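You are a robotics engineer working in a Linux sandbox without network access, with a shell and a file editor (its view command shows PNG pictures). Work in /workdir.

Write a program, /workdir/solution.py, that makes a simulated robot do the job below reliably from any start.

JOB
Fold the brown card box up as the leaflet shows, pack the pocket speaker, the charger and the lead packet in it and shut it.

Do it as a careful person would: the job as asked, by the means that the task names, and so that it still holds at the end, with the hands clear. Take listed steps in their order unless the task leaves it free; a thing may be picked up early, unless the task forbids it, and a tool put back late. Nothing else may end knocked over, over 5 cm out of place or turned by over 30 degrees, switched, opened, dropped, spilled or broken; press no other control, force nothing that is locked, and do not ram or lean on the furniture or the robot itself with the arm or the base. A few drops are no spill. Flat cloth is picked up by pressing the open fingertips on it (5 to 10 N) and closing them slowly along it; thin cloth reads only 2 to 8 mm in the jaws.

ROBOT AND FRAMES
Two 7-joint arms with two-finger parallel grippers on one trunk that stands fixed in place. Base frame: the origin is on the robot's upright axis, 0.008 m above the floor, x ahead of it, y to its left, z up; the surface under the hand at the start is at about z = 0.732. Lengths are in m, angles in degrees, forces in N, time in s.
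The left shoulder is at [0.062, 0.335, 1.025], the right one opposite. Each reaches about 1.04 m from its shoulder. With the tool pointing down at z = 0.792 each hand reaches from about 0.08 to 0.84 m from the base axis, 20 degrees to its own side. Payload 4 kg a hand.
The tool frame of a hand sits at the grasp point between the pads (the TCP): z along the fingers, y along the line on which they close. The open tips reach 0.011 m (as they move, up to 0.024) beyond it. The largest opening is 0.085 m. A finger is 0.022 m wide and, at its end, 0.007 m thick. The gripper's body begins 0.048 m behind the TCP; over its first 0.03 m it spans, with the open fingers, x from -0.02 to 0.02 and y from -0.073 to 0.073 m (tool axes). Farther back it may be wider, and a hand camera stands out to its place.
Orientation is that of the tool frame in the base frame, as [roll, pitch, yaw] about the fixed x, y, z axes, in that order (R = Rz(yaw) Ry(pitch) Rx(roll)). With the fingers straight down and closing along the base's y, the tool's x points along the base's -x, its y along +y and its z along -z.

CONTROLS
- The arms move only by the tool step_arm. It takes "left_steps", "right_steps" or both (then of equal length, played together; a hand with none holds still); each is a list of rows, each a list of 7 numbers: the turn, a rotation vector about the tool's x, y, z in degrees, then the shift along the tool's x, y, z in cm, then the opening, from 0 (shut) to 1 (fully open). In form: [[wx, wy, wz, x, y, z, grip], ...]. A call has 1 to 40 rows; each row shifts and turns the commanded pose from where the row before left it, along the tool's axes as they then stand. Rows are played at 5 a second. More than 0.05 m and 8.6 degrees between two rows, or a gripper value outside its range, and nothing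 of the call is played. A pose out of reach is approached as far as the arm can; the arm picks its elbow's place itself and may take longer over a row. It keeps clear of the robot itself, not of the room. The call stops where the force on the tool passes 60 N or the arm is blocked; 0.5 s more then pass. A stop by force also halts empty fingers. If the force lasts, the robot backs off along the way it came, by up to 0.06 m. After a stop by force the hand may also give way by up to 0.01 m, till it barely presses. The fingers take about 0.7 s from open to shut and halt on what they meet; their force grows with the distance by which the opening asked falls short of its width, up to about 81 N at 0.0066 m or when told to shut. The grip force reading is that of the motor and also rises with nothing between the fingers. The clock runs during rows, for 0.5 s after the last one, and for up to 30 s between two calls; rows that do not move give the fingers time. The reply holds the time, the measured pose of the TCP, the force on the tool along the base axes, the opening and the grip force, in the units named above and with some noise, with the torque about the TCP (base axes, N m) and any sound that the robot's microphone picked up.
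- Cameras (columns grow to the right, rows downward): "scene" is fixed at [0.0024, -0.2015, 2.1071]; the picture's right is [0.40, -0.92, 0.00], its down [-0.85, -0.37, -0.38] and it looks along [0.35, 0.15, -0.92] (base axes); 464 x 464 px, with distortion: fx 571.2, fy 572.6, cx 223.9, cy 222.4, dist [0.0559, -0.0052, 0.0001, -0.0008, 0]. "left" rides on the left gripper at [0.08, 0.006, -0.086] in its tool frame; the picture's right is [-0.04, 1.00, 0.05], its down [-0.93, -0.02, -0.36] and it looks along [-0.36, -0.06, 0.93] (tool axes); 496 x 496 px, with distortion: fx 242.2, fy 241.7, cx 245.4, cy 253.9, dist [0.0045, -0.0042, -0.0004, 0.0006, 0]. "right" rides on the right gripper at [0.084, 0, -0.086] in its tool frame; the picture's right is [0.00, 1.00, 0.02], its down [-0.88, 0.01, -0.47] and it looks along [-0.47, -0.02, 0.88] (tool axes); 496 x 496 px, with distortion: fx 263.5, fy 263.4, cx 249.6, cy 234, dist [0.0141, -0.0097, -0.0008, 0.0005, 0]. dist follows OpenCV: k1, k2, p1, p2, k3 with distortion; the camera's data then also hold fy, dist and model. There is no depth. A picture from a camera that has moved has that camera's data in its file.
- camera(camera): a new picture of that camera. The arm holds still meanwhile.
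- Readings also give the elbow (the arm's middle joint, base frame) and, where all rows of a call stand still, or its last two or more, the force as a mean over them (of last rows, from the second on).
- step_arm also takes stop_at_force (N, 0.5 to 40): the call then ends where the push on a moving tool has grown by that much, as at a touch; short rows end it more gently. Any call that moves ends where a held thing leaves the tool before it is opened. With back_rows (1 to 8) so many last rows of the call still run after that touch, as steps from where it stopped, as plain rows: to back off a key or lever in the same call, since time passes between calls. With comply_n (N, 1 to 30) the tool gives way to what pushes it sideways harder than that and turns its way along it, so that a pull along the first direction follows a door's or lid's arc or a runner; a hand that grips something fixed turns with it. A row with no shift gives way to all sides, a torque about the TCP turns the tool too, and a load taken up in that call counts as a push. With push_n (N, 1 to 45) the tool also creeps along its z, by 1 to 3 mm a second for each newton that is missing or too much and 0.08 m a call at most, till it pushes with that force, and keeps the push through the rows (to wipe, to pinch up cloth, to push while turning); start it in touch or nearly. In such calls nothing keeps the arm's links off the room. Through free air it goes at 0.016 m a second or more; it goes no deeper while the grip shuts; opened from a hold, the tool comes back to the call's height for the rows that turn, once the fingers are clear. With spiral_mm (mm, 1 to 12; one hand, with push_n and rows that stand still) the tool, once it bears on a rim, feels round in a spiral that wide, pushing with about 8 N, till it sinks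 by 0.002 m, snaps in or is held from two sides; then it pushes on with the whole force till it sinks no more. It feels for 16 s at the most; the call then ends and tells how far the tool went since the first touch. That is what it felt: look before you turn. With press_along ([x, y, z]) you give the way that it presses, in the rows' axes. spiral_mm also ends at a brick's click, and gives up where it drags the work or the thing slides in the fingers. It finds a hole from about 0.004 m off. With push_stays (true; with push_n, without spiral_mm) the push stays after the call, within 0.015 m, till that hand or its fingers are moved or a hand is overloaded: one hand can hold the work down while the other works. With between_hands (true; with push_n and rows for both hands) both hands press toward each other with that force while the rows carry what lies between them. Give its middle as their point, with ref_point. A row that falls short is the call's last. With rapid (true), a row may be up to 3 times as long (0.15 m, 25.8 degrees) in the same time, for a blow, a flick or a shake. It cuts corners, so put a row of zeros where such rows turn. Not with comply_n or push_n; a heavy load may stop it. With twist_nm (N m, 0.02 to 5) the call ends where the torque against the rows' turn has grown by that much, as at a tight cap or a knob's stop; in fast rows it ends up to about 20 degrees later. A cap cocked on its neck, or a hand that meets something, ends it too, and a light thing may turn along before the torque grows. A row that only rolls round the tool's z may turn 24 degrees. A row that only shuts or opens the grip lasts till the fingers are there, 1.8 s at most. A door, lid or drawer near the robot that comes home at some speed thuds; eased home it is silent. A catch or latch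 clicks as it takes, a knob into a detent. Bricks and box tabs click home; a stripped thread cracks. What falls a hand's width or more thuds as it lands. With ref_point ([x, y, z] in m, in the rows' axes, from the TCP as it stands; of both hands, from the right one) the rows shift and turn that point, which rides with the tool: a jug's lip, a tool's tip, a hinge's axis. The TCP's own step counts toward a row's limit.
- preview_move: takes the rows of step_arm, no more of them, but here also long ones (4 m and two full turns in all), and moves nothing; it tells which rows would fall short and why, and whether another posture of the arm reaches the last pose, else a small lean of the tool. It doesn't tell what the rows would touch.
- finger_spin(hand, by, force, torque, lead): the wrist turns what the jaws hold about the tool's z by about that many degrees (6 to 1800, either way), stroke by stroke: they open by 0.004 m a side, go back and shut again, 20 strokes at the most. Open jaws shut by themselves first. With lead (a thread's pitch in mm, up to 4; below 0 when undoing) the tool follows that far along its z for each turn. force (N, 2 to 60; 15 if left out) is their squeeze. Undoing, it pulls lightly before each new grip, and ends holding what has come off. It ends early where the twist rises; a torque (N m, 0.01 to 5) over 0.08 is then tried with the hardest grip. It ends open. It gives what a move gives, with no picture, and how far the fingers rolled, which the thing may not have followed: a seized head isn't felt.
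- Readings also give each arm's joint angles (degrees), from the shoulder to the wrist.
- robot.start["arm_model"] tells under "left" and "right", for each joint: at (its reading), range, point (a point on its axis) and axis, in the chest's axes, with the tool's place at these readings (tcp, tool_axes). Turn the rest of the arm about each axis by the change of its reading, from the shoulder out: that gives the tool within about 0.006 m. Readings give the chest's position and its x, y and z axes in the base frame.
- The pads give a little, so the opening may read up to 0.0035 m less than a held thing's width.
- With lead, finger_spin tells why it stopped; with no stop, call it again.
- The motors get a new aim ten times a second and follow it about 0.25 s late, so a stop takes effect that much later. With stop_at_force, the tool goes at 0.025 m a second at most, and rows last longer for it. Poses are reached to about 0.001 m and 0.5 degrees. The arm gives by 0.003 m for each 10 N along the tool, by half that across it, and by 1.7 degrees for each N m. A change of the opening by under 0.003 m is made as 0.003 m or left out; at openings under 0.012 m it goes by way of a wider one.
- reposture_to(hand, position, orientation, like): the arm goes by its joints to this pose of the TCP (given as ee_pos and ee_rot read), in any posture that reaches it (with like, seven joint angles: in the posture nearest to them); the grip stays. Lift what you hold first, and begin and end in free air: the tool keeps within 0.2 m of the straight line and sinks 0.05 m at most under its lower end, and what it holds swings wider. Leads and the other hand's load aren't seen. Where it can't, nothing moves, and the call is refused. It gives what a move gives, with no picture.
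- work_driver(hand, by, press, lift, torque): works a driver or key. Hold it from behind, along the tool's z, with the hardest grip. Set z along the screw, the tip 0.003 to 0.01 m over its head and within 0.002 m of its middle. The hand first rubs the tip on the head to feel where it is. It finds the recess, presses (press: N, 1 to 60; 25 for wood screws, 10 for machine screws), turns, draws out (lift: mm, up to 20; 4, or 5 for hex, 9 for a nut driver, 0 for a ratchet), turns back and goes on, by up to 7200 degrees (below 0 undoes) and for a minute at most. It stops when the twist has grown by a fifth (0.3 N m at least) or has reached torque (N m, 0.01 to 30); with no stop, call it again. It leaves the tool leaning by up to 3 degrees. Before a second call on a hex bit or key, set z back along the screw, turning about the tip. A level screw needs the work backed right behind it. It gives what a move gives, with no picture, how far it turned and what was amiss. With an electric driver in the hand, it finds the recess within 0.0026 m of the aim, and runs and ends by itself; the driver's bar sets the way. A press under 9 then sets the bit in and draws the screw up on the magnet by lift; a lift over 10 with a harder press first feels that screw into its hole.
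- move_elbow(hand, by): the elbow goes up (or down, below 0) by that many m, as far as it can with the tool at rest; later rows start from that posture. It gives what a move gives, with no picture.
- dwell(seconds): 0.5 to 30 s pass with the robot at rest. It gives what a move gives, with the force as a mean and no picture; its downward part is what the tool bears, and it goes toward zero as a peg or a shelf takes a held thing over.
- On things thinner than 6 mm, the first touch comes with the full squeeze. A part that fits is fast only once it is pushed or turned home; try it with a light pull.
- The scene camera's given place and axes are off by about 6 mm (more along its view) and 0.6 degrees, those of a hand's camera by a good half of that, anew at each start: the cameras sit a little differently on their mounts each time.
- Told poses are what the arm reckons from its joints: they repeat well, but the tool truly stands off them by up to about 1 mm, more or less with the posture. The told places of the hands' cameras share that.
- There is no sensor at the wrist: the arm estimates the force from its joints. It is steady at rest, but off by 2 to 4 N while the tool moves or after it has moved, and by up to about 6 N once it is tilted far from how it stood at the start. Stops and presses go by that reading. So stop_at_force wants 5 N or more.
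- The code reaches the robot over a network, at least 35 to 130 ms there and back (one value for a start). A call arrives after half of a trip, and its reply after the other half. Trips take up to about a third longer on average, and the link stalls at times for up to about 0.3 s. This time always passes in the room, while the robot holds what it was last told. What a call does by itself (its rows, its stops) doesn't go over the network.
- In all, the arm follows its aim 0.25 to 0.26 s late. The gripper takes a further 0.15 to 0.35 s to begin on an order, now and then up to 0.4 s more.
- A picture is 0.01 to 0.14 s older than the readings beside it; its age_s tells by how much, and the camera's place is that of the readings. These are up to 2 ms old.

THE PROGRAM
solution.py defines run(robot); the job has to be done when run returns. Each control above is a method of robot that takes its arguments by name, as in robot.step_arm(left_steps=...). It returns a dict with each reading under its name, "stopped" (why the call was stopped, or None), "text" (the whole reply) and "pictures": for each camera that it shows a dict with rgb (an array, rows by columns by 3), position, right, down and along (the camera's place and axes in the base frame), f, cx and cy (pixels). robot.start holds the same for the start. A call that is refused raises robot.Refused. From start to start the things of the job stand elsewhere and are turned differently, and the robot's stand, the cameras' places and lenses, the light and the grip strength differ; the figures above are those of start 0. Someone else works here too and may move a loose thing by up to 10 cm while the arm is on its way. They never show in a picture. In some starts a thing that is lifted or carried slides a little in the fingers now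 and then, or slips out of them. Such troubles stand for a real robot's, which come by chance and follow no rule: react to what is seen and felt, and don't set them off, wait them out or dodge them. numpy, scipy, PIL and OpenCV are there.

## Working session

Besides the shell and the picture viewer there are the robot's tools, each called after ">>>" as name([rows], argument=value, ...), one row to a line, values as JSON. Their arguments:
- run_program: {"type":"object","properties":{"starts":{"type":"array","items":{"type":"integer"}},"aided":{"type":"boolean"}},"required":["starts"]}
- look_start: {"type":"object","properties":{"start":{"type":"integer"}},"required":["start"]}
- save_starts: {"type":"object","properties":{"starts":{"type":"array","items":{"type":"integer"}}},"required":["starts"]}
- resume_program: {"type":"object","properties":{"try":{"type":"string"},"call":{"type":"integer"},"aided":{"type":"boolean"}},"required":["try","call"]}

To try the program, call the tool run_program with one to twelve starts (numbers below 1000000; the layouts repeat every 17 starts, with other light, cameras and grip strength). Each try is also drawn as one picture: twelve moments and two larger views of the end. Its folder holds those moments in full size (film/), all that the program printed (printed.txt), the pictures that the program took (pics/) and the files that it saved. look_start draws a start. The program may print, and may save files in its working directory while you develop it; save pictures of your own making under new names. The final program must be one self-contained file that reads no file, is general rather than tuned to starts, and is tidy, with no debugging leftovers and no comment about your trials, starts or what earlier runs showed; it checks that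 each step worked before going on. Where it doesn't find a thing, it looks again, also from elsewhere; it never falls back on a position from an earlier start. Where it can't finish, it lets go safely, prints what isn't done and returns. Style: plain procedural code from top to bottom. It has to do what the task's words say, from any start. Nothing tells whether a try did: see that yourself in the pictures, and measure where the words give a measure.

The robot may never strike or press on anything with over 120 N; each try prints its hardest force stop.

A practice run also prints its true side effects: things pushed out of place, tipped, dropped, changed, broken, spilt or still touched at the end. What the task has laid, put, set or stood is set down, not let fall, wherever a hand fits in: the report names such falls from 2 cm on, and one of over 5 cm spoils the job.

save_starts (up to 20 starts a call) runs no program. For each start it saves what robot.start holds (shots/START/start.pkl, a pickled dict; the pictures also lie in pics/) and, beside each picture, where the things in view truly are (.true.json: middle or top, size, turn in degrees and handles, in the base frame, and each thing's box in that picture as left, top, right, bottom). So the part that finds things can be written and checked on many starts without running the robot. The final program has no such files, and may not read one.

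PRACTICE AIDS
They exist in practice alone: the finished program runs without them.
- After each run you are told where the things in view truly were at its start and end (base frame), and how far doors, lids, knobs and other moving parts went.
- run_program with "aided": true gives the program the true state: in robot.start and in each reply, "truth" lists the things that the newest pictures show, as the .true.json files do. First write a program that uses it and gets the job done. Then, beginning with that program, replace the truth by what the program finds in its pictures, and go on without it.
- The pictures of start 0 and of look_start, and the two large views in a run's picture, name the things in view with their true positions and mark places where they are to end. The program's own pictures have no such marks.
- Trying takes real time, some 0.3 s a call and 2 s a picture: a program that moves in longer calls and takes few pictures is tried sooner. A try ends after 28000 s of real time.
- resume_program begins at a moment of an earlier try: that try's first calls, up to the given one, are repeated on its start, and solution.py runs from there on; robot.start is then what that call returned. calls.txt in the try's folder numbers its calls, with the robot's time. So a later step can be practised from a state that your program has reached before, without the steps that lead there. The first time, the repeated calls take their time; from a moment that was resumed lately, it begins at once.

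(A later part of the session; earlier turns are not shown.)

View /workdir/tmp/b.png

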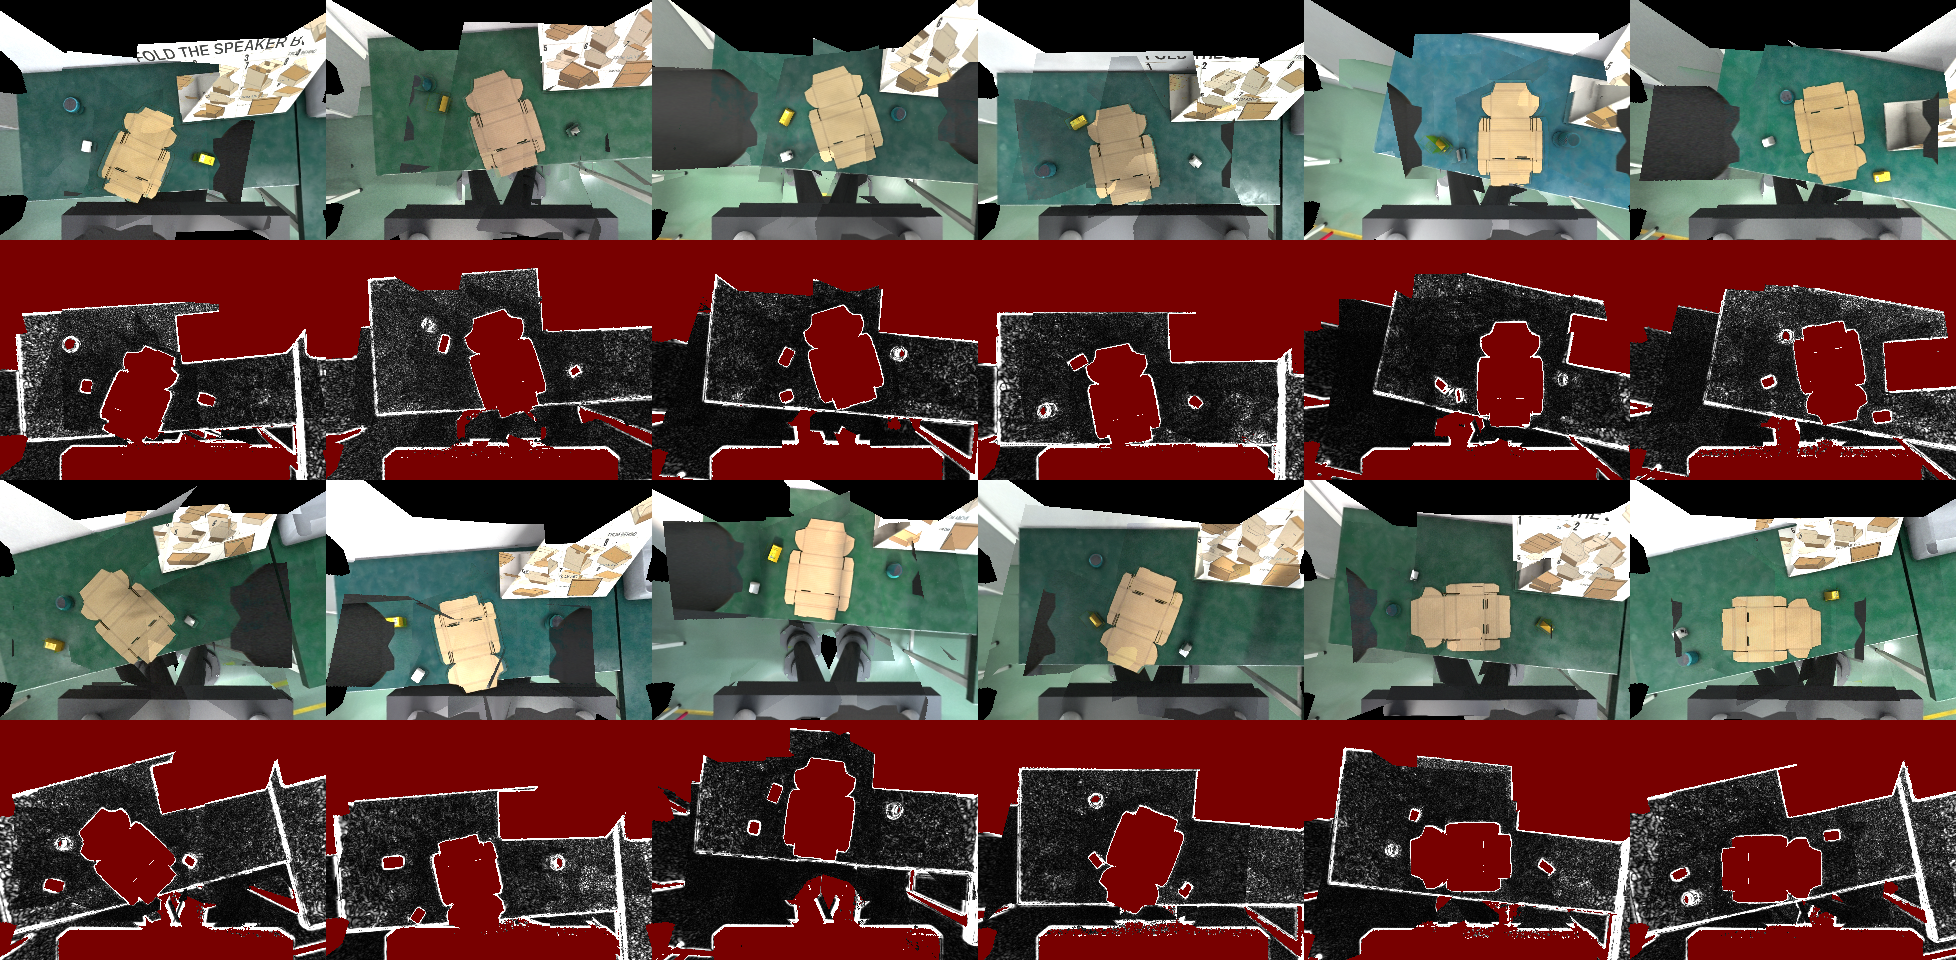

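```bash
cd /workdir && ls -la . src dev
```

```text
.:
total 80
drwxr-xr-x  9 agent agent  4096 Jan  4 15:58 .
drwxr-xr-x 22 root  root   4096 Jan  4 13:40 ..
drwxr-xr-x  2 agent agent  4096 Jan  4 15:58 dev
-rw-r--r--  1 agent agent  1698 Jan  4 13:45 geo.py
-rw-r--r--  1 agent agent   252 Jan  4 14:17 last.sh
-rw-r--r--  1 agent agent   526 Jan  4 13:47 mont.py
drwxr-xr-x  2 agent agent  4096 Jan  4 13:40 pics
drwxr-xr-x 51 agent agent  4096 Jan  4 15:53 runs
drwxr-xr-x 19 agent agent  4096 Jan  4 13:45 shots
-rw-r--r--  1 agent agent 24386 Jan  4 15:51 solution.py
drwxr-xr-x  2 agent agent  4096 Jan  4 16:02 src
drwxr-xr-x  3 agent agent  4096 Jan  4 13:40 start0
drwxr-xr-x  2 agent agent  4096 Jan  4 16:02 tmp
-rw-r--r--  1 agent agent   936 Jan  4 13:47 vis.py

dev:
total 52
drwxr-xr-x 2 agent agent  4096 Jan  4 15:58 .
drwxr-xr-x 9 agent agent  4096 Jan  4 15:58 ..
-rw-r--r-- 1 agent agent 17672 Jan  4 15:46 ch.py
-rw-r--r-- 1 agent agent  4052 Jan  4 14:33 col.py
-rw-r--r-- 1 agent agent  1181 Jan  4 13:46 lib0.py
-rw-r--r-- 1 agent agent  4075 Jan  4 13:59 lib1.py
-rw-r--r-- 1 agent agent  5255 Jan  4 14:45 lib2.py
-rw-r--r-- 1 agent agent   777 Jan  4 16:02 off.py

src:
total 32
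drwxr-xr-x 2 agent agent 4096 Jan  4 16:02 .
drwxr-xr-x 9 agent agent 4096 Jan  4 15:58 ..
-rw-r--r-- 1 agent agent 4158 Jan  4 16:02 10_head.py
-rw-r--r-- 1 agent agent 8284 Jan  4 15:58 30_see.py
-rw-r--r-- 1 agent agent 3252 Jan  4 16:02 40_table.py
```

```bash
cd /workdir && cat dev/lib2.py
```

```text
import numpy as np, time
from scipy.spatial.transform import Rotation as Rot
np.set_printoptions(suppress=True,linewidth=200)
S={}; CMD={}; BOX={}; TR={}
HAND={-1:'left',1:'right'}
def Rz(a): return Rot.from_euler('z',a,degrees=True).as_matrix()
def Ry(a): return Rot.from_euler('y',a,degrees=True).as_matrix()
def Rx(a): return Rot.from_euler('x',a,degrees=True).as_matrix()
def sin(a): return np.sin(np.radians(a))
def cos(a): return np.cos(np.radians(a))
def vec(*a): return np.array(a,float)
DOWN=np.diag([1.,-1,-1])
def note(r):
    for k,v in r.items():
        if k!='pictures': S[k]=v
    if r.get('truth'):
        TR.clear()
        for t in r['truth']: TR[t['name'].replace('brown card box ','')]=t
    extra=[l for l in r['text'].split('\n') if not l.startswith(('clock','left_','right_','chest','left joints','right joints','taken')) and 'as much as was asked' not in l]
    if extra: print('   >>',extra)
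    return r
def pose(h):
    return np.array(S[h+'_ee_pos'])*1000, Rot.from_euler('xyz',S[h+'_ee_rot'],degrees=True).as_matrix()
def sync(h):
    p,R=pose(h); CMD[h]=(p,R,CMD[h][2] if h in CMD else min(85,S[h+'_grip_width']*1000))
def init(robot):
    S['robot']=robot; note(robot.start); sync('left'); sync('right')
def tiplen(w):
    return 10.6-44+np.sqrt(57.5**2-(w/2-5.7)**2)
def setbox(c,yaw,z):
    BOX['o']=vec(c[0],c[1],z); BOX['R']=Rz(yaw); BOX['yaw']=yaw
def truebox(z=None):
    if 'brown card box' not in TR: cam('scene')
    b=TR['brown card box']; c=np.array(b['centre'])*1000
    setbox(c,b['yaw'],BOX['o'][2] if z is None else z)
def W(p): return BOX['o']+BOX['R']@np.array(p,float)
def B(p): return BOX['R'].T@(np.array(p)-BOX['o'])
def ori(cam,lean=0,toward=None):
    if toward is None: toward=cam
    return Rz(toward)@Ry(lean)@Rz(cam-toward)@DOWN
def wp(p,Rb,w=0,off=(0,0,0),step=40):
    R=BOX['R']@Rb
    return (W(p)-R@(np.array(off)+[0,0,tiplen(w)]),R,w,step)
def tipat(h,off=(0,0,0)):
    p,R=pose(h); return B(p+R@(np.array(off)+[0,0,tiplen(S[h+'_grip_width']*1000)]))
def nrows(a,b):
    rv=Rot.from_matrix(a[1].T@b[1]).as_rotvec()
    return int(max(1,np.ceil(np.linalg.norm(b[0]-a[0])/b[3]-1e-6),np.ceil(np.degrees(np.linalg.norm(rv))/8.4)))
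def move(paths,**kw):
    import re
    cur={h:CMD[h] for h in paths}; trail={h:[] for h in paths}
    for i in range(max(len(p) for p in paths.values())):
        nxt={h:p[min(i,len(p)-1)] for h,p in paths.items()}
        n=max(nrows(cur[h],nxt[h]) for h in paths)
        for h in paths:
            (p0,R0,g0),(p1,R1,g1)=cur[h][:3],nxt[h][:3]
            rv=Rot.from_matrix(R0.T@R1).as_rotvec()
            trail[h]+=[(p0+(p1-p0)*k/n,R0@Rot.from_rotvec(rv*k/n).as_matrix(),g0+(g1-g0)*k/n,48) for k in range(1,n+1)]
        cur=nxt
    rows={h:[[float(x) for x in (*Rot.from_matrix(a[1].T@b[1]).as_rotvec(degrees=True),*(a[1].T@(b[0]-a[0])/10),min(1,max(0,b[2]/85)))] for a,b in zip([CMD[h]]+t,t[:40])] for h,t in trail.items()}
    r=note(S['robot'].step_arm(**{h+'_steps':rows[h] for h in rows},**kw))
    S['calls']=S.get('calls',0)+1
    done=len(rows[h])
    if r['stopped']:
        m=re.search(r'in row (\d+)',r['text']); done=int(m.group(1)) if m else done
    for h in rows: CMD[h]=trail[h][done-1][:3]
    if r['stopped'] or 'out of reach' in r['text']:
        for k in HAND.values(): sync(k)
        if 'left the tool' in r['text']: done=min(done,len(trail[h])-1)
        elif 'stop_at_force' in kw: return r
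        else: raise Stop()
    if done<len(trail[h]): return move({h:t[done:] for h,t in trail.items()},**kw)
    return r
class Stop(Exception): pass
def trim(*hs):
    for h in hs or HAND.values():
        p,R=pose(h); pc,Rc,w=CMD[h]
        CMD[h]=(pc+0.4*(p-pc),Rc@Rot.from_rotvec(0.4*Rot.from_matrix(Rc.T@R).as_rotvec()).as_matrix(),w)
def up(h,d,w=None):
    p,R,w0=CMD[h]; return (p+[0,0,d],R,w0 if w is None else w,30)
SH={'right side':'RS','left side':'LS','right front ear':'RFE','left front ear':'LFE','right back ear':'RBE','left back ear':'LBE','front wall':'FW','wall top':'WT','inner wall':'IW','back wall':'BW','lid':'LID','right lid wing':'RW','left lid wing':'LW','lid flap':'FL'}
def st(tag='',hs=('left','right')):
    s=f"{S.get('calls',0):3d} {S['clock']:6.1f} {tag:10s}"
    f=lambda v:' '.join(f'{x:.1f}' for x in v)
    for h in hs:
        p,R=pose(h)
        s+=f" {h[0].upper()}[{f(tipat(h))}] e[{f(BOX['R'].T@(CMD[h][0]-p))}] F[{f(BOX['R'].T@np.array(S[h+'_force']))}] w{S[h+'_grip_width']*1000:.1f}/{S[h+'_grasp_force']:.0f}"
    s+=' | '+' '.join(f"{v}{TR[k]['now']:.0f}" for k,v in SH.items() if k in TR and abs(TR[k]['now'])>0.5)
    b=TR.get('brown card box')
    if b: s+=f" box[{f(B(np.array(b['centre'])*1000))}] {b['yaw']} t{b['tilt']}"
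    print(s)
def cam(c):
    S['calls']=S.get('calls',0)+1
    return note(S['robot'].camera(camera=c))['pictures'][c]
def dwell(s):
    S['calls']=S.get('calls',0)+1
    note(S['robot'].dwell(seconds=s))
def unwind():
    paths={}
    for s,h in HAND.items():
        sign=np.sign(S[h+'_joint angles'][6])*s
        p=CMD[h][0]; q=vec(430,-s*200+BOX['o'][1],BOX['o'][2]+300)
        paths[h]=[((p+q)/2,Rz(90*sign)@DOWN,85,40),(q,DOWN,85,40)]
    move(paths); trim()
def run(robot):
    init(robot)
    try: main()
    except Stop: st('STOP')
    print(' '*3000)
```

```bash
cd /workdir && cat dev/ch.py
```

```text
def out(s): return 90-90*s
def carry(c1,yaw1):
    c0=BOX['o'].copy(); y0=BOX['yaw']
    def both(z,step=40): return {HAND[s]:[wp((s*115,113.5,z),ori(out(s)),0,step=step)] for s in HAND}
    move(both(100)); move(both(12)); trim(); move(both(0.7,4)); st('notch')
    n=int(max(np.linalg.norm(c1-c0[:2])/10,abs(yaw1-y0)/3))+1
    P={'left':[],'right':[]}
    for t in np.arange(1,n+1)/n:
        setbox(c0[:2]+(c1-c0[:2])*t,y0+(yaw1-y0)*t,c0[2])
        for h,p in both(0.7).items(): P[h]+=p
    move(P); st('carried'); move(both(60)); trim()
def hold(s,x,y,lean=25,toward=None,camaz=None,depth=10):
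    h=HAND[s]; R=ori(out(s) if camaz is None else camaz,lean,toward)
    z=3+11*abs(R[2,0])+4.7*abs(R[2,1])
    return [wp((x,y,75),R),wp((x,y,z+6),R),wp((x,y,z-depth),R,step=5)]
def side(s):
    h=HAND[s]; o=HAND[-s]; O=(-11,0,0); R=ori(out(s))
    move({o:hold(-s,0,0),h:[wp((s*140,0,75),R,0,O),wp((s*140,0,8),R,0,O),wp((s*137,0,0),R,0,O,step=5)]}); st('down')
    cam(h)
    def arc(a,r,d=0,step=4):
        return wp((s*(86.5+r*cos(a)+d*sin(a)),0,1.5+r*sin(a)-d*cos(a)),ori(out(s),np.clip((a-60)/2,0,25)),0,O,step=step)
    def lift(a,N=9,T=2.5):
        f=vec(-N*cos(a)-T*sin(a),-N*sin(a)+T*cos(a))/[1.15,2.6]
        return wp((s*(86.5+45*cos(a)+1.5*sin(a)+f[0]),0,1.5+45*sin(a)-1.5*cos(a)+f[1]),R,0,O,step=4)
    move({h:[lift(0,9,0)]}); st('in',[h])
    move({h:[lift(a,9,min(2.5,a/4)) for a in range(4,41,4)]}); st('lift',[h])
    dwell(1)
    move({h:[lift(40,0,0),wp((s*136,0,26),R,0,O,step=8)]}); st('rel',[h])
    move({h:[wp((s*136,0,2),R,0,O,step=12),arc(3,40),arc(10,35)]+[arc(a,35,1.5,8) for a in (20,30,40,50,60,70,80,90,100,110,120,128,134,137)]}); st('over',[h])
    dwell(7); st('held',[h])
    move({h:[arc(a,37,1.5,12) for a in (120,100,80,60)]+[wp((s*115,0,75),R,0,O)]}); st('done',[h])
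def ear(s,e,amax=158):
    h=HAND[s]; R=ori(out(s),0)
    r=38 if e<0 else 34
    def at(a,z=16,gap=0,step=9):
        d=vec(-s*sin(a),e*cos(a)); n=vec(s*cos(a),e*sin(a))
        sup=max(11*abs(n[0])+5*abs(n[1]),8*abs(n[0])+12*abs(n[1]))
        c=vec(s*(86.5+(5 if a<20 else 0)),e*53.2)+r*d+(1.5+sup+gap)*n
        return wp((*c,z),R,step=step)
    move({h:[at(0,75,8,40),at(0,16,8,25)]}); st('beside',[h])
    for A in (range(0,91,15),list(range(100,amax,15))+[amax]):
        move({h:[at(a,step=14) for a in A]}); st('ear',[h])
    dwell(6); st('held',[h])
    cam(h)
    move({h:[at(amax-15),at(amax-30,30,step=14),at(amax-45,45,step=14),at(amax-55,75,step=20)]}); st('done',[h])
def grab_side():
    R=ori(90,15,90)
    move({'left':[wp((-92,12,110),R,36),wp((-92,12,20),R,36,step=20)]}); trim('left')
    move({'left':[wp((-86.5,12,20),R,12,step=2),wp((-86.5,12,20),R,0)]}); dwell(0.5); st('side grip',['left'])
def front_up():
    h='right'
    def outer(y,z,lean=5,w=85,step=40): return wp((0,y,z),ori(0,lean,-90),w,(0,w/2,0),step)
    def mid(y,z,w=0,step=40): return wp((0,y,z),ori(0),w,(0,0,0),step)
    move({h:[outer(-163,120),outer(-163,10)]}); trim(h)
    move({h:[outer(-158,0,step=5),outer(-145,0,step=5)]+[outer(y,z,step=6) for y,z in ((-142,15),(-137,29),(-129,42),(-120,50),(-110,54))]}); st('lift')
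    move({h:[outer(-106,42,3,85,8),outer(-108,24,0,85,8)]}); st('slide',[h])
    move({h:[mid(-101,24,24,5),mid(-101,24,1)]}); dwell(0.5); st('grip',[h])
    move({h:[mid(-55-45.3*cos(a),24+45.3*sin(a),1,8) for a in (10,20,30,45,60,75,90,94)]}); st('arc',[h])
    dwell(4); cam(h); st('held')
    move({h:[mid(-55,69,1),mid(-75,69,48,4),mid(-85,110,48)]}); st('let go',[h])
def roll_over():
    h='right'
    def roll(y,z,lean,xo,yaw,step=8):
        R=ori(90+yaw,lean,yaw)
        return wp((xo-85*R[0,1],y,z),R,85,(0,-42.5,0),step)
    def inner(x,y,z,yaw,lean,w=85,step=8): return wp((x,y,z),ori(90+yaw,lean,yaw),w,(0,-w/2,0),step)
    move({h:[roll(-130,150,25,108,15,40),roll(-130,62,25,108,15,25)]}); trim(h); st('behind',[h])
    move({h:[roll(*p) for p in ((-85,66,27,108,15),(-55,70,29,108,15),(-55,70,29,85,15),(-35,68,28,85,8),(-15,58,20,85,0),(-10,47,13,85,0))]}); st('roll',[h])
    move({h:[inner(*p) for p in ((22,-10,30,-10,9),(28,-12,20,-35,6),(28,-17,14,-60,4),(28,-25,12,-90,2))]}); st('swing',[h])
    move({h:[inner(28,y,12,-90,0,w,3) for y,w in ((-27,36),(-33,24),(-40,17),(-45,12),(-49,6))]}); dwell(1); st('pinch',[h])
    move({h:[inner(28,-33,12,-90,0,40,5),inner(28,-33,110,-90,0,40,30)]}); st('away')
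def flat(h,c,az,L,amax,secs=7):
    O=(-11,0,0); R=ori(az); u=vec(cos(az),sin(az),0); c=vec(*c,0); Z=vec(0,0,1)
    P=lambda r,z,R=R,step=40: wp(c+r*u+z*Z,R,0,O,step)
    move({h:[P(L+8,90),P(L+8,8)]}); trim(h)
    def arc(a,r,d=0,step=4): return P(r*cos(a)+d*sin(a),1.5+r*sin(a)-d*cos(a),ori(az,max(0,min((a-60)/2,25,172-a))),step)
    def lift(a,N=9,T=2.5):
        f=vec(-N*cos(a)-T*sin(a),-N*sin(a)+T*cos(a))/[1.15,2.6]
        return P(L*cos(a)+1.5*sin(a)+f[0],1.5+L*sin(a)-1.5*cos(a)+f[1],step=4)
    move({h:[P(L+5,0,step=5),lift(0,11,0)]}); st('in',[h]); cam(h)
    move({h:[lift(a,11,min(4,a/3)) for a in range(5,51,5)]}); st('lift',[h])
    dwell(1)
    move({h:[lift(50,0,0),P(L+4,26,step=8)]}); st('rel',[h])
    move({h:[P(L+4,2,step=12),arc(3,L-5),arc(10,L-8)]+[arc(a,L-8,1.5,8) for a in [*range(20,amax,12),amax]]}); st('over',[h])
    dwell(secs); st('held',[h]); cam(h)
    move({h:[arc(a,L-6,1.5,12) for a in (150,120,100,80,60)]+[P(L-5,90)]}); st('done',[h])
TIP=np.array([(a*x,b*y,z) for x,y,z in ((11,4.5,0),(11,7,-3),(8,13,-7)) for a in (1,-1) for b in (1,-1)])
def touch(c,n,R,gap=0,step=10):
    V=TIP@R.T; d=-V@n; w=np.exp((d-d.max())/2); v=w@V/w.sum()
    return wp(c-(v-(v@n)*n)+n*(d.max()+1.5+gap),R,step=step)
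def sweep(c,d0,d1,r,a,R,gap=0,step=10):
    d0=vec(*d0); d1=vec(*d1)
    return touch(vec(*c)+r*(d0*cos(a)+d1*sin(a)),d0*sin(a)-d1*cos(a),R,gap,step)
def shifted(q,d,w=None,step=40): return (q[0]+BOX['R']@vec(*d),q[1],q[2] if w is None else w,step)
def tray(t,p): return vec(0,-58,t/2)+Rx(t)@(vec(*p)-vec(0,-58,0))
def fw(t,w=0): return wp(tray(t,(28,-53.2,14)),Rx(t)@ori(0),w,step=15)
def lidgrip(t,b,x=-58,w=0,step=15): return wp(tray(t,vec(x,56.5,1.5)+Rx(b)@vec(0,88,0)),Rx(t+b)@ori(90,90,180),w,step=step)
def back_up():
    move({'left':[wp((-170,30,170),ori(90,30,180),40),lidgrip(25,0,-150,40,40)]}); trim('left'); st('ready')
    move({'right':[fw(t) for t in range(0,26,5)]}); st('tilted'); cam('left')
    move({'left':[lidgrip(25,0,-58,40),lidgrip(25,0,-58,0)]}); dwell(0.5); st('lid grip')
    U=np.linspace(0,1,13)
    move({'right':[fw(25*(1-u)) for u in U],'left':[lidgrip(25*(1-u),90*u) for u in U]}); dwell(3); st('back up'); cam('left')
    move({'right':[fw(0,34),shifted(fw(0,34),(0,0,70))]}); st('let go')
def wingR(s): return (Rx(12)@ori(90,35,0) if s>0 else Rz(12)@ori(90,65,180))
def wingp(s,a,gap=0,step=10): return sweep((s*81.9,56.5,112),(s,0,0),(0,-1,0),27,a,wingR(s),gap,step)
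def wing(s,amax=165):
    h=HAND[s]
    move({h:[wp((s*165,95,112),wingR(s)),wingp(s,0,14,25)]}); trim(h); st('behind',[h])
    move({h:[wingp(s,a) for a in [*range(0,amax,15),amax]]}); st('wing'); dwell(6); cam(h); st('held')
    move({h:[wingp(s,140,3),wingp(s,110,5),wingp(s,80,10),wp((s*150,20,130),wingR(s))]}); st('done')
def lead(y,z,yaw,lean,w=85,step=8): return wp((22,y,z),ori(90-yaw,lean,-yaw),w,(0,-w/2,0),step)
def flap():
    h='right'
    move({h:[wp((150,60,200),ori(90,20,0),60),lead(85,215,0,20,step=40),lead(85,176,0,20,step=20)]}); trim(h); st('behind'); cam(h)
    move({h:[lead(*p) for p in ((66,177,0,20),(50,175,0,20),(38,165,0,20),(20,149,0,18))]}); st('flap')
    move({h:[lead(*p) for p in ((22,138,-10,24),(25,130,-45,22),(29,124,-70,10),(36,121,-90,0))]}); st('swing')
    move({h:[lead(y,121,-90,0,w,3) for y,w in ((38,30),(45,16),(52,4))]}); dwell(1); st('pinch'); cam('left')
def let_lid():
    move({'left':[lidgrip(0,90,-58,30),lidgrip(0,90,-150,30,30)]})
def shut():
    Rh=ori(0,22,0); R=ori(180,20,180); h='left'
    edge=lambda b,gap=0,z=0,step=14: wp((-5,56.5+148*cos(b)+14.5+gap,1.5+148*sin(b)-18+z),R,step=step)
    lid=lambda a,gap=0,step=12: sweep((-5,56.5,46.6),(0,0,1),(0,-1,0),86,a,R,gap,step)
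    move({'right':[wp((88,-47,110),Rh),wp((88,-47,58),Rh)],h:[wp((-150,60,200),ori(130,20,180)),edge(44,15,70,40),edge(44,15,0,30)]}); trim(); cam('right')
    move({'right':[wp((88,-47,39),Rh,step=4)]}); st('press')
    move({h:[edge(b) for b in (44,55,65,75,85,90)]}); st('upright')
    for A in ((10,20,30,40),(50,60),(66,72),(78,84),(88,90)):
        move({h:[lid(a) for a in A]}); st('lid'); cam('right')
        if A[-1]==72: move({'right':[wp((100,-50,70),Rh,step=8),wp((130,-50,90),Rh)]}); st('off')
    move({h:[lid(90,-4,2)]}); dwell(2); st('home'); cam('right')
    move({h:[lid(90,10,3),lid(90,80,30)]}); dwell(2); st('free'); cam('right'); cam('scene')
def top_grip():
    q=lambda z,w,step=30: wp((35,56.5,z),ori(0),w,step=step)
    move({'right':[wp((140,40,210),ori(50,15,0),40),q(215,40),q(127,40),q(127,0)]}); dwell(0.5); st('top grip')
def wgrip(b,w=0,back=0,step=20):
    R=Rx(b-90)@ori(90,28,-90)
    return wp(vec(-83,56.5,1.5)+Rx(b)@vec(0,106,22),R,w,(0,0,back),step)
def flap2(amax=158):
    move({'left':[wp((-140,10,180),ori(90,30,-135),36),wgrip(90,36,55,30),wgrip(90,36),wgrip(90)]}); dwell(0.5); st('wing grip'); cam('left')
    R=ori(90,15,0)
    f=lambda a,gap=0,step=10: sweep((25,56.5,149.7),(0,0,1),(0,-1,0),28,a,R,gap,step)
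    move({'right':[wp((35,56.5,127),ori(0),40),wp((35,56.5,205),ori(0),40),wp((30,85,205),R,0),f(0,10,20)]}); trim('right'); st('behind')
    move({'right':[f(a) for a in [*range(0,amax,15),amax]]}); st('flap'); dwell(6); st('held'); cam('left')
    move({'right':[f(130,3),f(100,5),f(75,10),wp((90,20,210),R)]}); st('done')
    move({'left':[wgrip(b) for b in range(90,44,-9)]}); st('laid back')
    move({'left':[wgrip(45,36),shifted(wgrip(45,36),(0,0,70))]}); cam('left'); st('free')
def lg(b,x,y,w,step=8): return wp(vec(x,56.5,1.5)+Rx(b)@vec(0,110,y),Rx(b)@ori(90,90,180),w,step=step)
def wing_pinch():
    f=lambda x,d,w,step=8: lg(90,x,d-w/2,w,step)
    move({'left':[f(-125,26,50,40),f(-90,26,50,20)]}); trim('left'); st('before'); cam('left')
    move({'left':[f(-72,25,45),f(-62,20,36),f(-56,14,24,4),f(-54,6,9,4),lg(90,-54,1.5,0)]}); dwell(0.5); st('wing pinch'); cam('left')
def flap3(amax=158):
    R=ori(90,15,0)
    f=lambda a,gap=0,step=10: sweep((10,56.5,149.7),(0,0,1),(0,-1,0),28,a,R,gap,step)
    move({'right':[wp((35,56.5,127),ori(0),40),wp((35,56.5,205),ori(0),40),wp((30,85,205),R,0),f(0,10,20)]}); trim('right'); st('behind')
    move({'right':[f(a) for a in [*range(0,amax,15),amax]]}); st('flap'); dwell(6); st('held'); cam('left')
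    move({'right':[f(130,3),f(100,5),f(75,10),wp((90,20,210),R)]}); st('done')
def lay_back():
    move({'left':[lg(b,-54,1.5,0,15) for b in range(90,44,-9)]}); st('laid back')
    move({'left':[lg(45,-54,15,50),lg(45,-80,20,60),lg(45,-130,20,60,30)]}); cam('left'); st('free')
def shut2():
    Rh=ori(0,22,0); R=ori(180,20,180); h='left'
    edge=lambda b,gap=0,z=0,step=14: wp((-5,56.5+148*cos(b)+14.5+gap,1.5+148*sin(b)-18+z),R,step=step)
    lid=lambda a,gap=0,step=12: sweep((-5,56.5,46.6),(0,0,1),(0,-1,0),np.interp(a,(10,50),(86,62)),a,R,gap,step)
    move({'right':[wp((88,-47,110),Rh),wp((88,-47,58),Rh)],h:[wp((-150,120,200),ori(130,20,180)),edge(44,15,70,40),edge(44,15,0,30)]}); trim(); cam('right')
    move({'right':[wp((88,-47,39),Rh,step=4)]}); st('press')
    move({h:[edge(b) for b in (44,55,65,75,85,90)]}); st('upright')
    move({h:[lid(a) for a in (10,20,30,40,50,60,67)]}); st('lid'); cam('right')
    Rg=Rx(20)@ori(0,45,0)
    g=lambda y,z=60,step=5: touch(vec(35,y,z),vec(0,-1,0),Rg,0,step)
    move({'right':[wp((95,-60,70),Rh,step=8),g(-75,step=20)]}); truebox(); st('off')
    for y in (-54,-48,-43):
        move({'right':[g(y)]}); st('guide')
    cam('right')
    move({h:[lid(72),lid(77)]}); st('in'); cam('right')
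    move({'right':[g(-70),shifted(g(-70),(90,20,30))]}); st('off')
    for a in (82,86,90,93):
        move({h:[lid(a)]}); st('lid')
    dwell(2); st('home'); cam('right')
    for k in range(4):
        move({'left':[up('left',5)]}); dwell(0.5); st('lift',['left'])
    cam('right')
def fgrip(b,lean,d=12,w=0,step=12): return wp(vec(35,56.5,1.5)+Rx(b)@vec(0,148.2,0),ori(0,lean,-90),w,(0,0,d),step)
def flap4():
    move({'right':[fgrip(90,0,-22,7),fgrip(90,0,10,7),fgrip(90,0,10)]}); dwell(0.5); st('flap grip')
    move({'right':[fgrip(90-50*u,25*u,10) for u in np.linspace(0,1,10)]}); st('flap'); dwell(3); cam('left'); st('held')
    move({'right':[fgrip(44,5,10),fgrip(44,5,10,30),fgrip(44,5,70,30,25)]}); cam('left'); st('free')
def onflap(th,fl,d,gap=0,step=8):
    c=vec(25,58-103.1*sin(th),46.6+103.1*cos(th))
    return sweep(c,(0,0,1),(0,-1,0),d,th+fl,Rx(8)@ori(90,28,0),gap,step)
def pack(name,x,y,az,under):
    cam('scene'); t=TR[name]; c=B(np.array(t['centre'])*1000); size=np.array(t['size'])*1000; print(name,size)
    s=1 if c[0]>0 else -1; h=HAND[s]
    a=t['yaw']-BOX['yaw'] if 'speaker' not in name else 90
    a=(a-(90-s*30)+90)%180-90+(90-s*30)
    if s>0: az-=180
    w=size[1]; z=7
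    move({h:[wp((c[0],c[1],130),ori(a),85),wp((c[0],c[1],60),ori(a),85)]}); cam(h); trim(h)
    move({h:[wp((c[0],c[1],z),ori(a),w+14,step=25),wp((c[0],c[1],z),ori(a),w-under)]}); dwell(0.5); st('grip',[h])
    g=w-under
    move({h:[wp((c[0],c[1],80),ori(a),g),wp((s*170,0,90),ori(az),g),wp((x,y,80),ori(az),g),wp((x,y,z+3.5),ori(az),g,step=15)]}); st('set',[h])
    move({h:[wp((x,y,z+3.5),ori(az),w+4),wp((x,y,90),ori(az),w+4,step=20),wp((s*170,0,150),ori(az),w+4)]}); cam(h); st('left',[h])
def shut3():
    Rh=ori(0,22,0); R=ori(90,20,180); h='left'
    edge=lambda b,gap=0,z=0,step=14: wp((0,56.5+148*cos(b)+13+gap,1.5+148*sin(b)-22+z),R,step=step)
    lid=lambda a,gap=0,step=12,s=80: sweep((0,56.5,46.6),(0,0,1),(0,-1,0),s,min(a,75),R,gap,step) if a<=75 else wp((0,56.5-s*sin(a)+11,49.5+s*cos(a)+gap),R,step=step)
    move({'right':[wp((88,-47,130),Rh),wp((88,-47,58),Rh)],h:[wp((-100,60,220),ori(130,10,180)),edge(42,18,100,40),edge(42,18,5,30)]}); trim(); cam('right')
    move({'right':[wp((88,-47,39),Rh,step=4)]}); st('press')
    move({h:[edge(b) for b in (44,55,65,75,85,90)]}); st('upright')
    move({h:[lid(a) for a in (10,20,30,40,50,60,68)]}); st('lid')
    move({'right':[wp((98,-50,68),Rh,step=8),wp((110,-75,100),ori(45,25,0)),onflap(67,40,25,14,30)]}); cam('right'); st('over'); truebox(); trim('right')
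    move({'right':[onflap(67,48,25,0,4),onflap(68,55,25,0,4)]}); st('taken')
    back=lambda y,z,step=30: wp((15,y+11,z),R,step=step)
    move({h:[lid(68,15),back(70,100),back(70,34),back(57,34,4)]}); st('stop'); cam('right')
    for P in (((66,75,25),(64,90,25)),((65,105,25),(67,116,25)),((73,112,25),)):
        move({'right':[onflap(*p) for p in P]}); st('flap'); cam('right')
    move({h:[back(70,34,6),back(70,100),lid(70,20,30),lid(75,0,5)]}); st('top')
    move({'right':[shifted(onflap(73,112,25),(0,-20,3),step=4),shifted(onflap(73,112,25),(80,-20,40))]}); st('off')
    for a in (80,85,90,94):
        move({h:[lid(a,0,5)]}); st('lid')
    dwell(4); st('home'); cam('right')
    for k in range(4):
        move({'left':[up('left',5)]}); dwell(1); st('lift',['left'])
    for k in range(3): dwell(5); st('later',[])
    cam('right')
def flap5(b1=10,l1=38):
    q=lambda z,w,y=-60: wp((-40,y,z),ori(180,15,180),w)
    move({'left':[wp((-120,-50,130),ori(160,30,180),36),q(90,36),q(18,36),q(18,0),q(18,0,-55)]}); st('hold')
    move({'right':[fgrip(90,0,-22,7),fgrip(90,0,10,7),fgrip(90,0,10)]}); dwell(0.5); st('flap grip')
    move({'right':[fgrip(90+(b1-90)*u,l1*u,10) for u in np.linspace(0,1,12)]}); st('flap'); dwell(5); cam('left'); st('held')
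    move({'right':[fgrip(b1+(65-b1)*u,l1+(40-l1)*u,10) for u in np.linspace(0,1,8)]}); st('raise'); dwell(3)
    move({'right':[fgrip(55,35,10),fgrip(55,35,10,30),fgrip(55,35,70,30,25)]}); cam('left'); st('free')
    move({'left':[q(18,36,-55),q(100,36,-55)]}); cam('left'); st('free')
def shut4a(b0):
    Rh=ori(0,22,0); R=ori(90,20,180); h='left'
    edge=lambda b,gap=0,z=0,step=14: wp((0,56.5+148*cos(b)+13+gap,1.5+148*sin(b)-22+z),R,step=step)
    move({'right':[wp((88,-47,130),Rh),wp((88,-47,58),Rh)],h:[wp((-100,60,220),ori(130,10,180)),edge(b0,18,100,40),edge(b0,18,5,30)]}); trim(); cam('right')
    move({'right':[wp((88,-47,39),Rh,step=4)]}); st('press')
    move({h:[edge(b,-5*(b<55)) for b in np.linspace(b0,90,9)]}); st("upright")
    move({h:[lidp(a) for a in (10,20,30,40,50,60,65)]}); st('lid')
def lidp(a,gap=0,step=12,s=80):
    R=ori(90,20,180)
    return sweep((0,56.5,46.6),(0,0,1),(0,-1,0),s,min(a,75),R,gap,step) if a<=75 else wp((0,56.5-s*sin(a)+11,49.5+s*cos(a)+gap),R,step=step)
def shut4b(f0):
    Rh=ori(0,22,0); R=ori(90,20,180); h='left'
    move({'right':[wp((98,-55,68),Rh,step=8),wp((110,-85,90),ori(45,25,0)),onflap(64,f0,27,14,30)]}); cam('right'); st('over'); truebox(); trim('right')
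    move({'right':[onflap(64,f0+8,27,0,4),onflap(64,f0+18,27,0,4)]}); st('taken')
    back=lambda y,z,step=30: wp((15,y+11,z),R,step=step)
    move({h:[lidp(65,15),back(70,100),back(70,30),back(58,30,4)]}); st('stop'); cam('right')
    for P in (((64,100,27),),((65,110,27),),((68,112,27),),((73,110,27),)):
        move({'right':[onflap(*p) for p in P]}); st('flap'); cam('right')
    move({h:[back(70,34,6),back(70,100),lidp(70,20,30),lidp(75,0,5)]}); st('top')
    move({'right':[shifted(onflap(73,110,27),(0,-20,3),step=4),shifted(onflap(73,110,27),(80,-20,40))]}); st('off')
    for a in (80,85,90,94):
        move({h:[lidp(a,0,5)]}); st('lid')
    dwell(6); st('home'); cam('right')
    for k in range(4):
        move({'left':[up('left',5)]}); dwell(1); st('lift',['left'])
    for k in range(3): dwell(5); st('later',[])
    cam('right')
```

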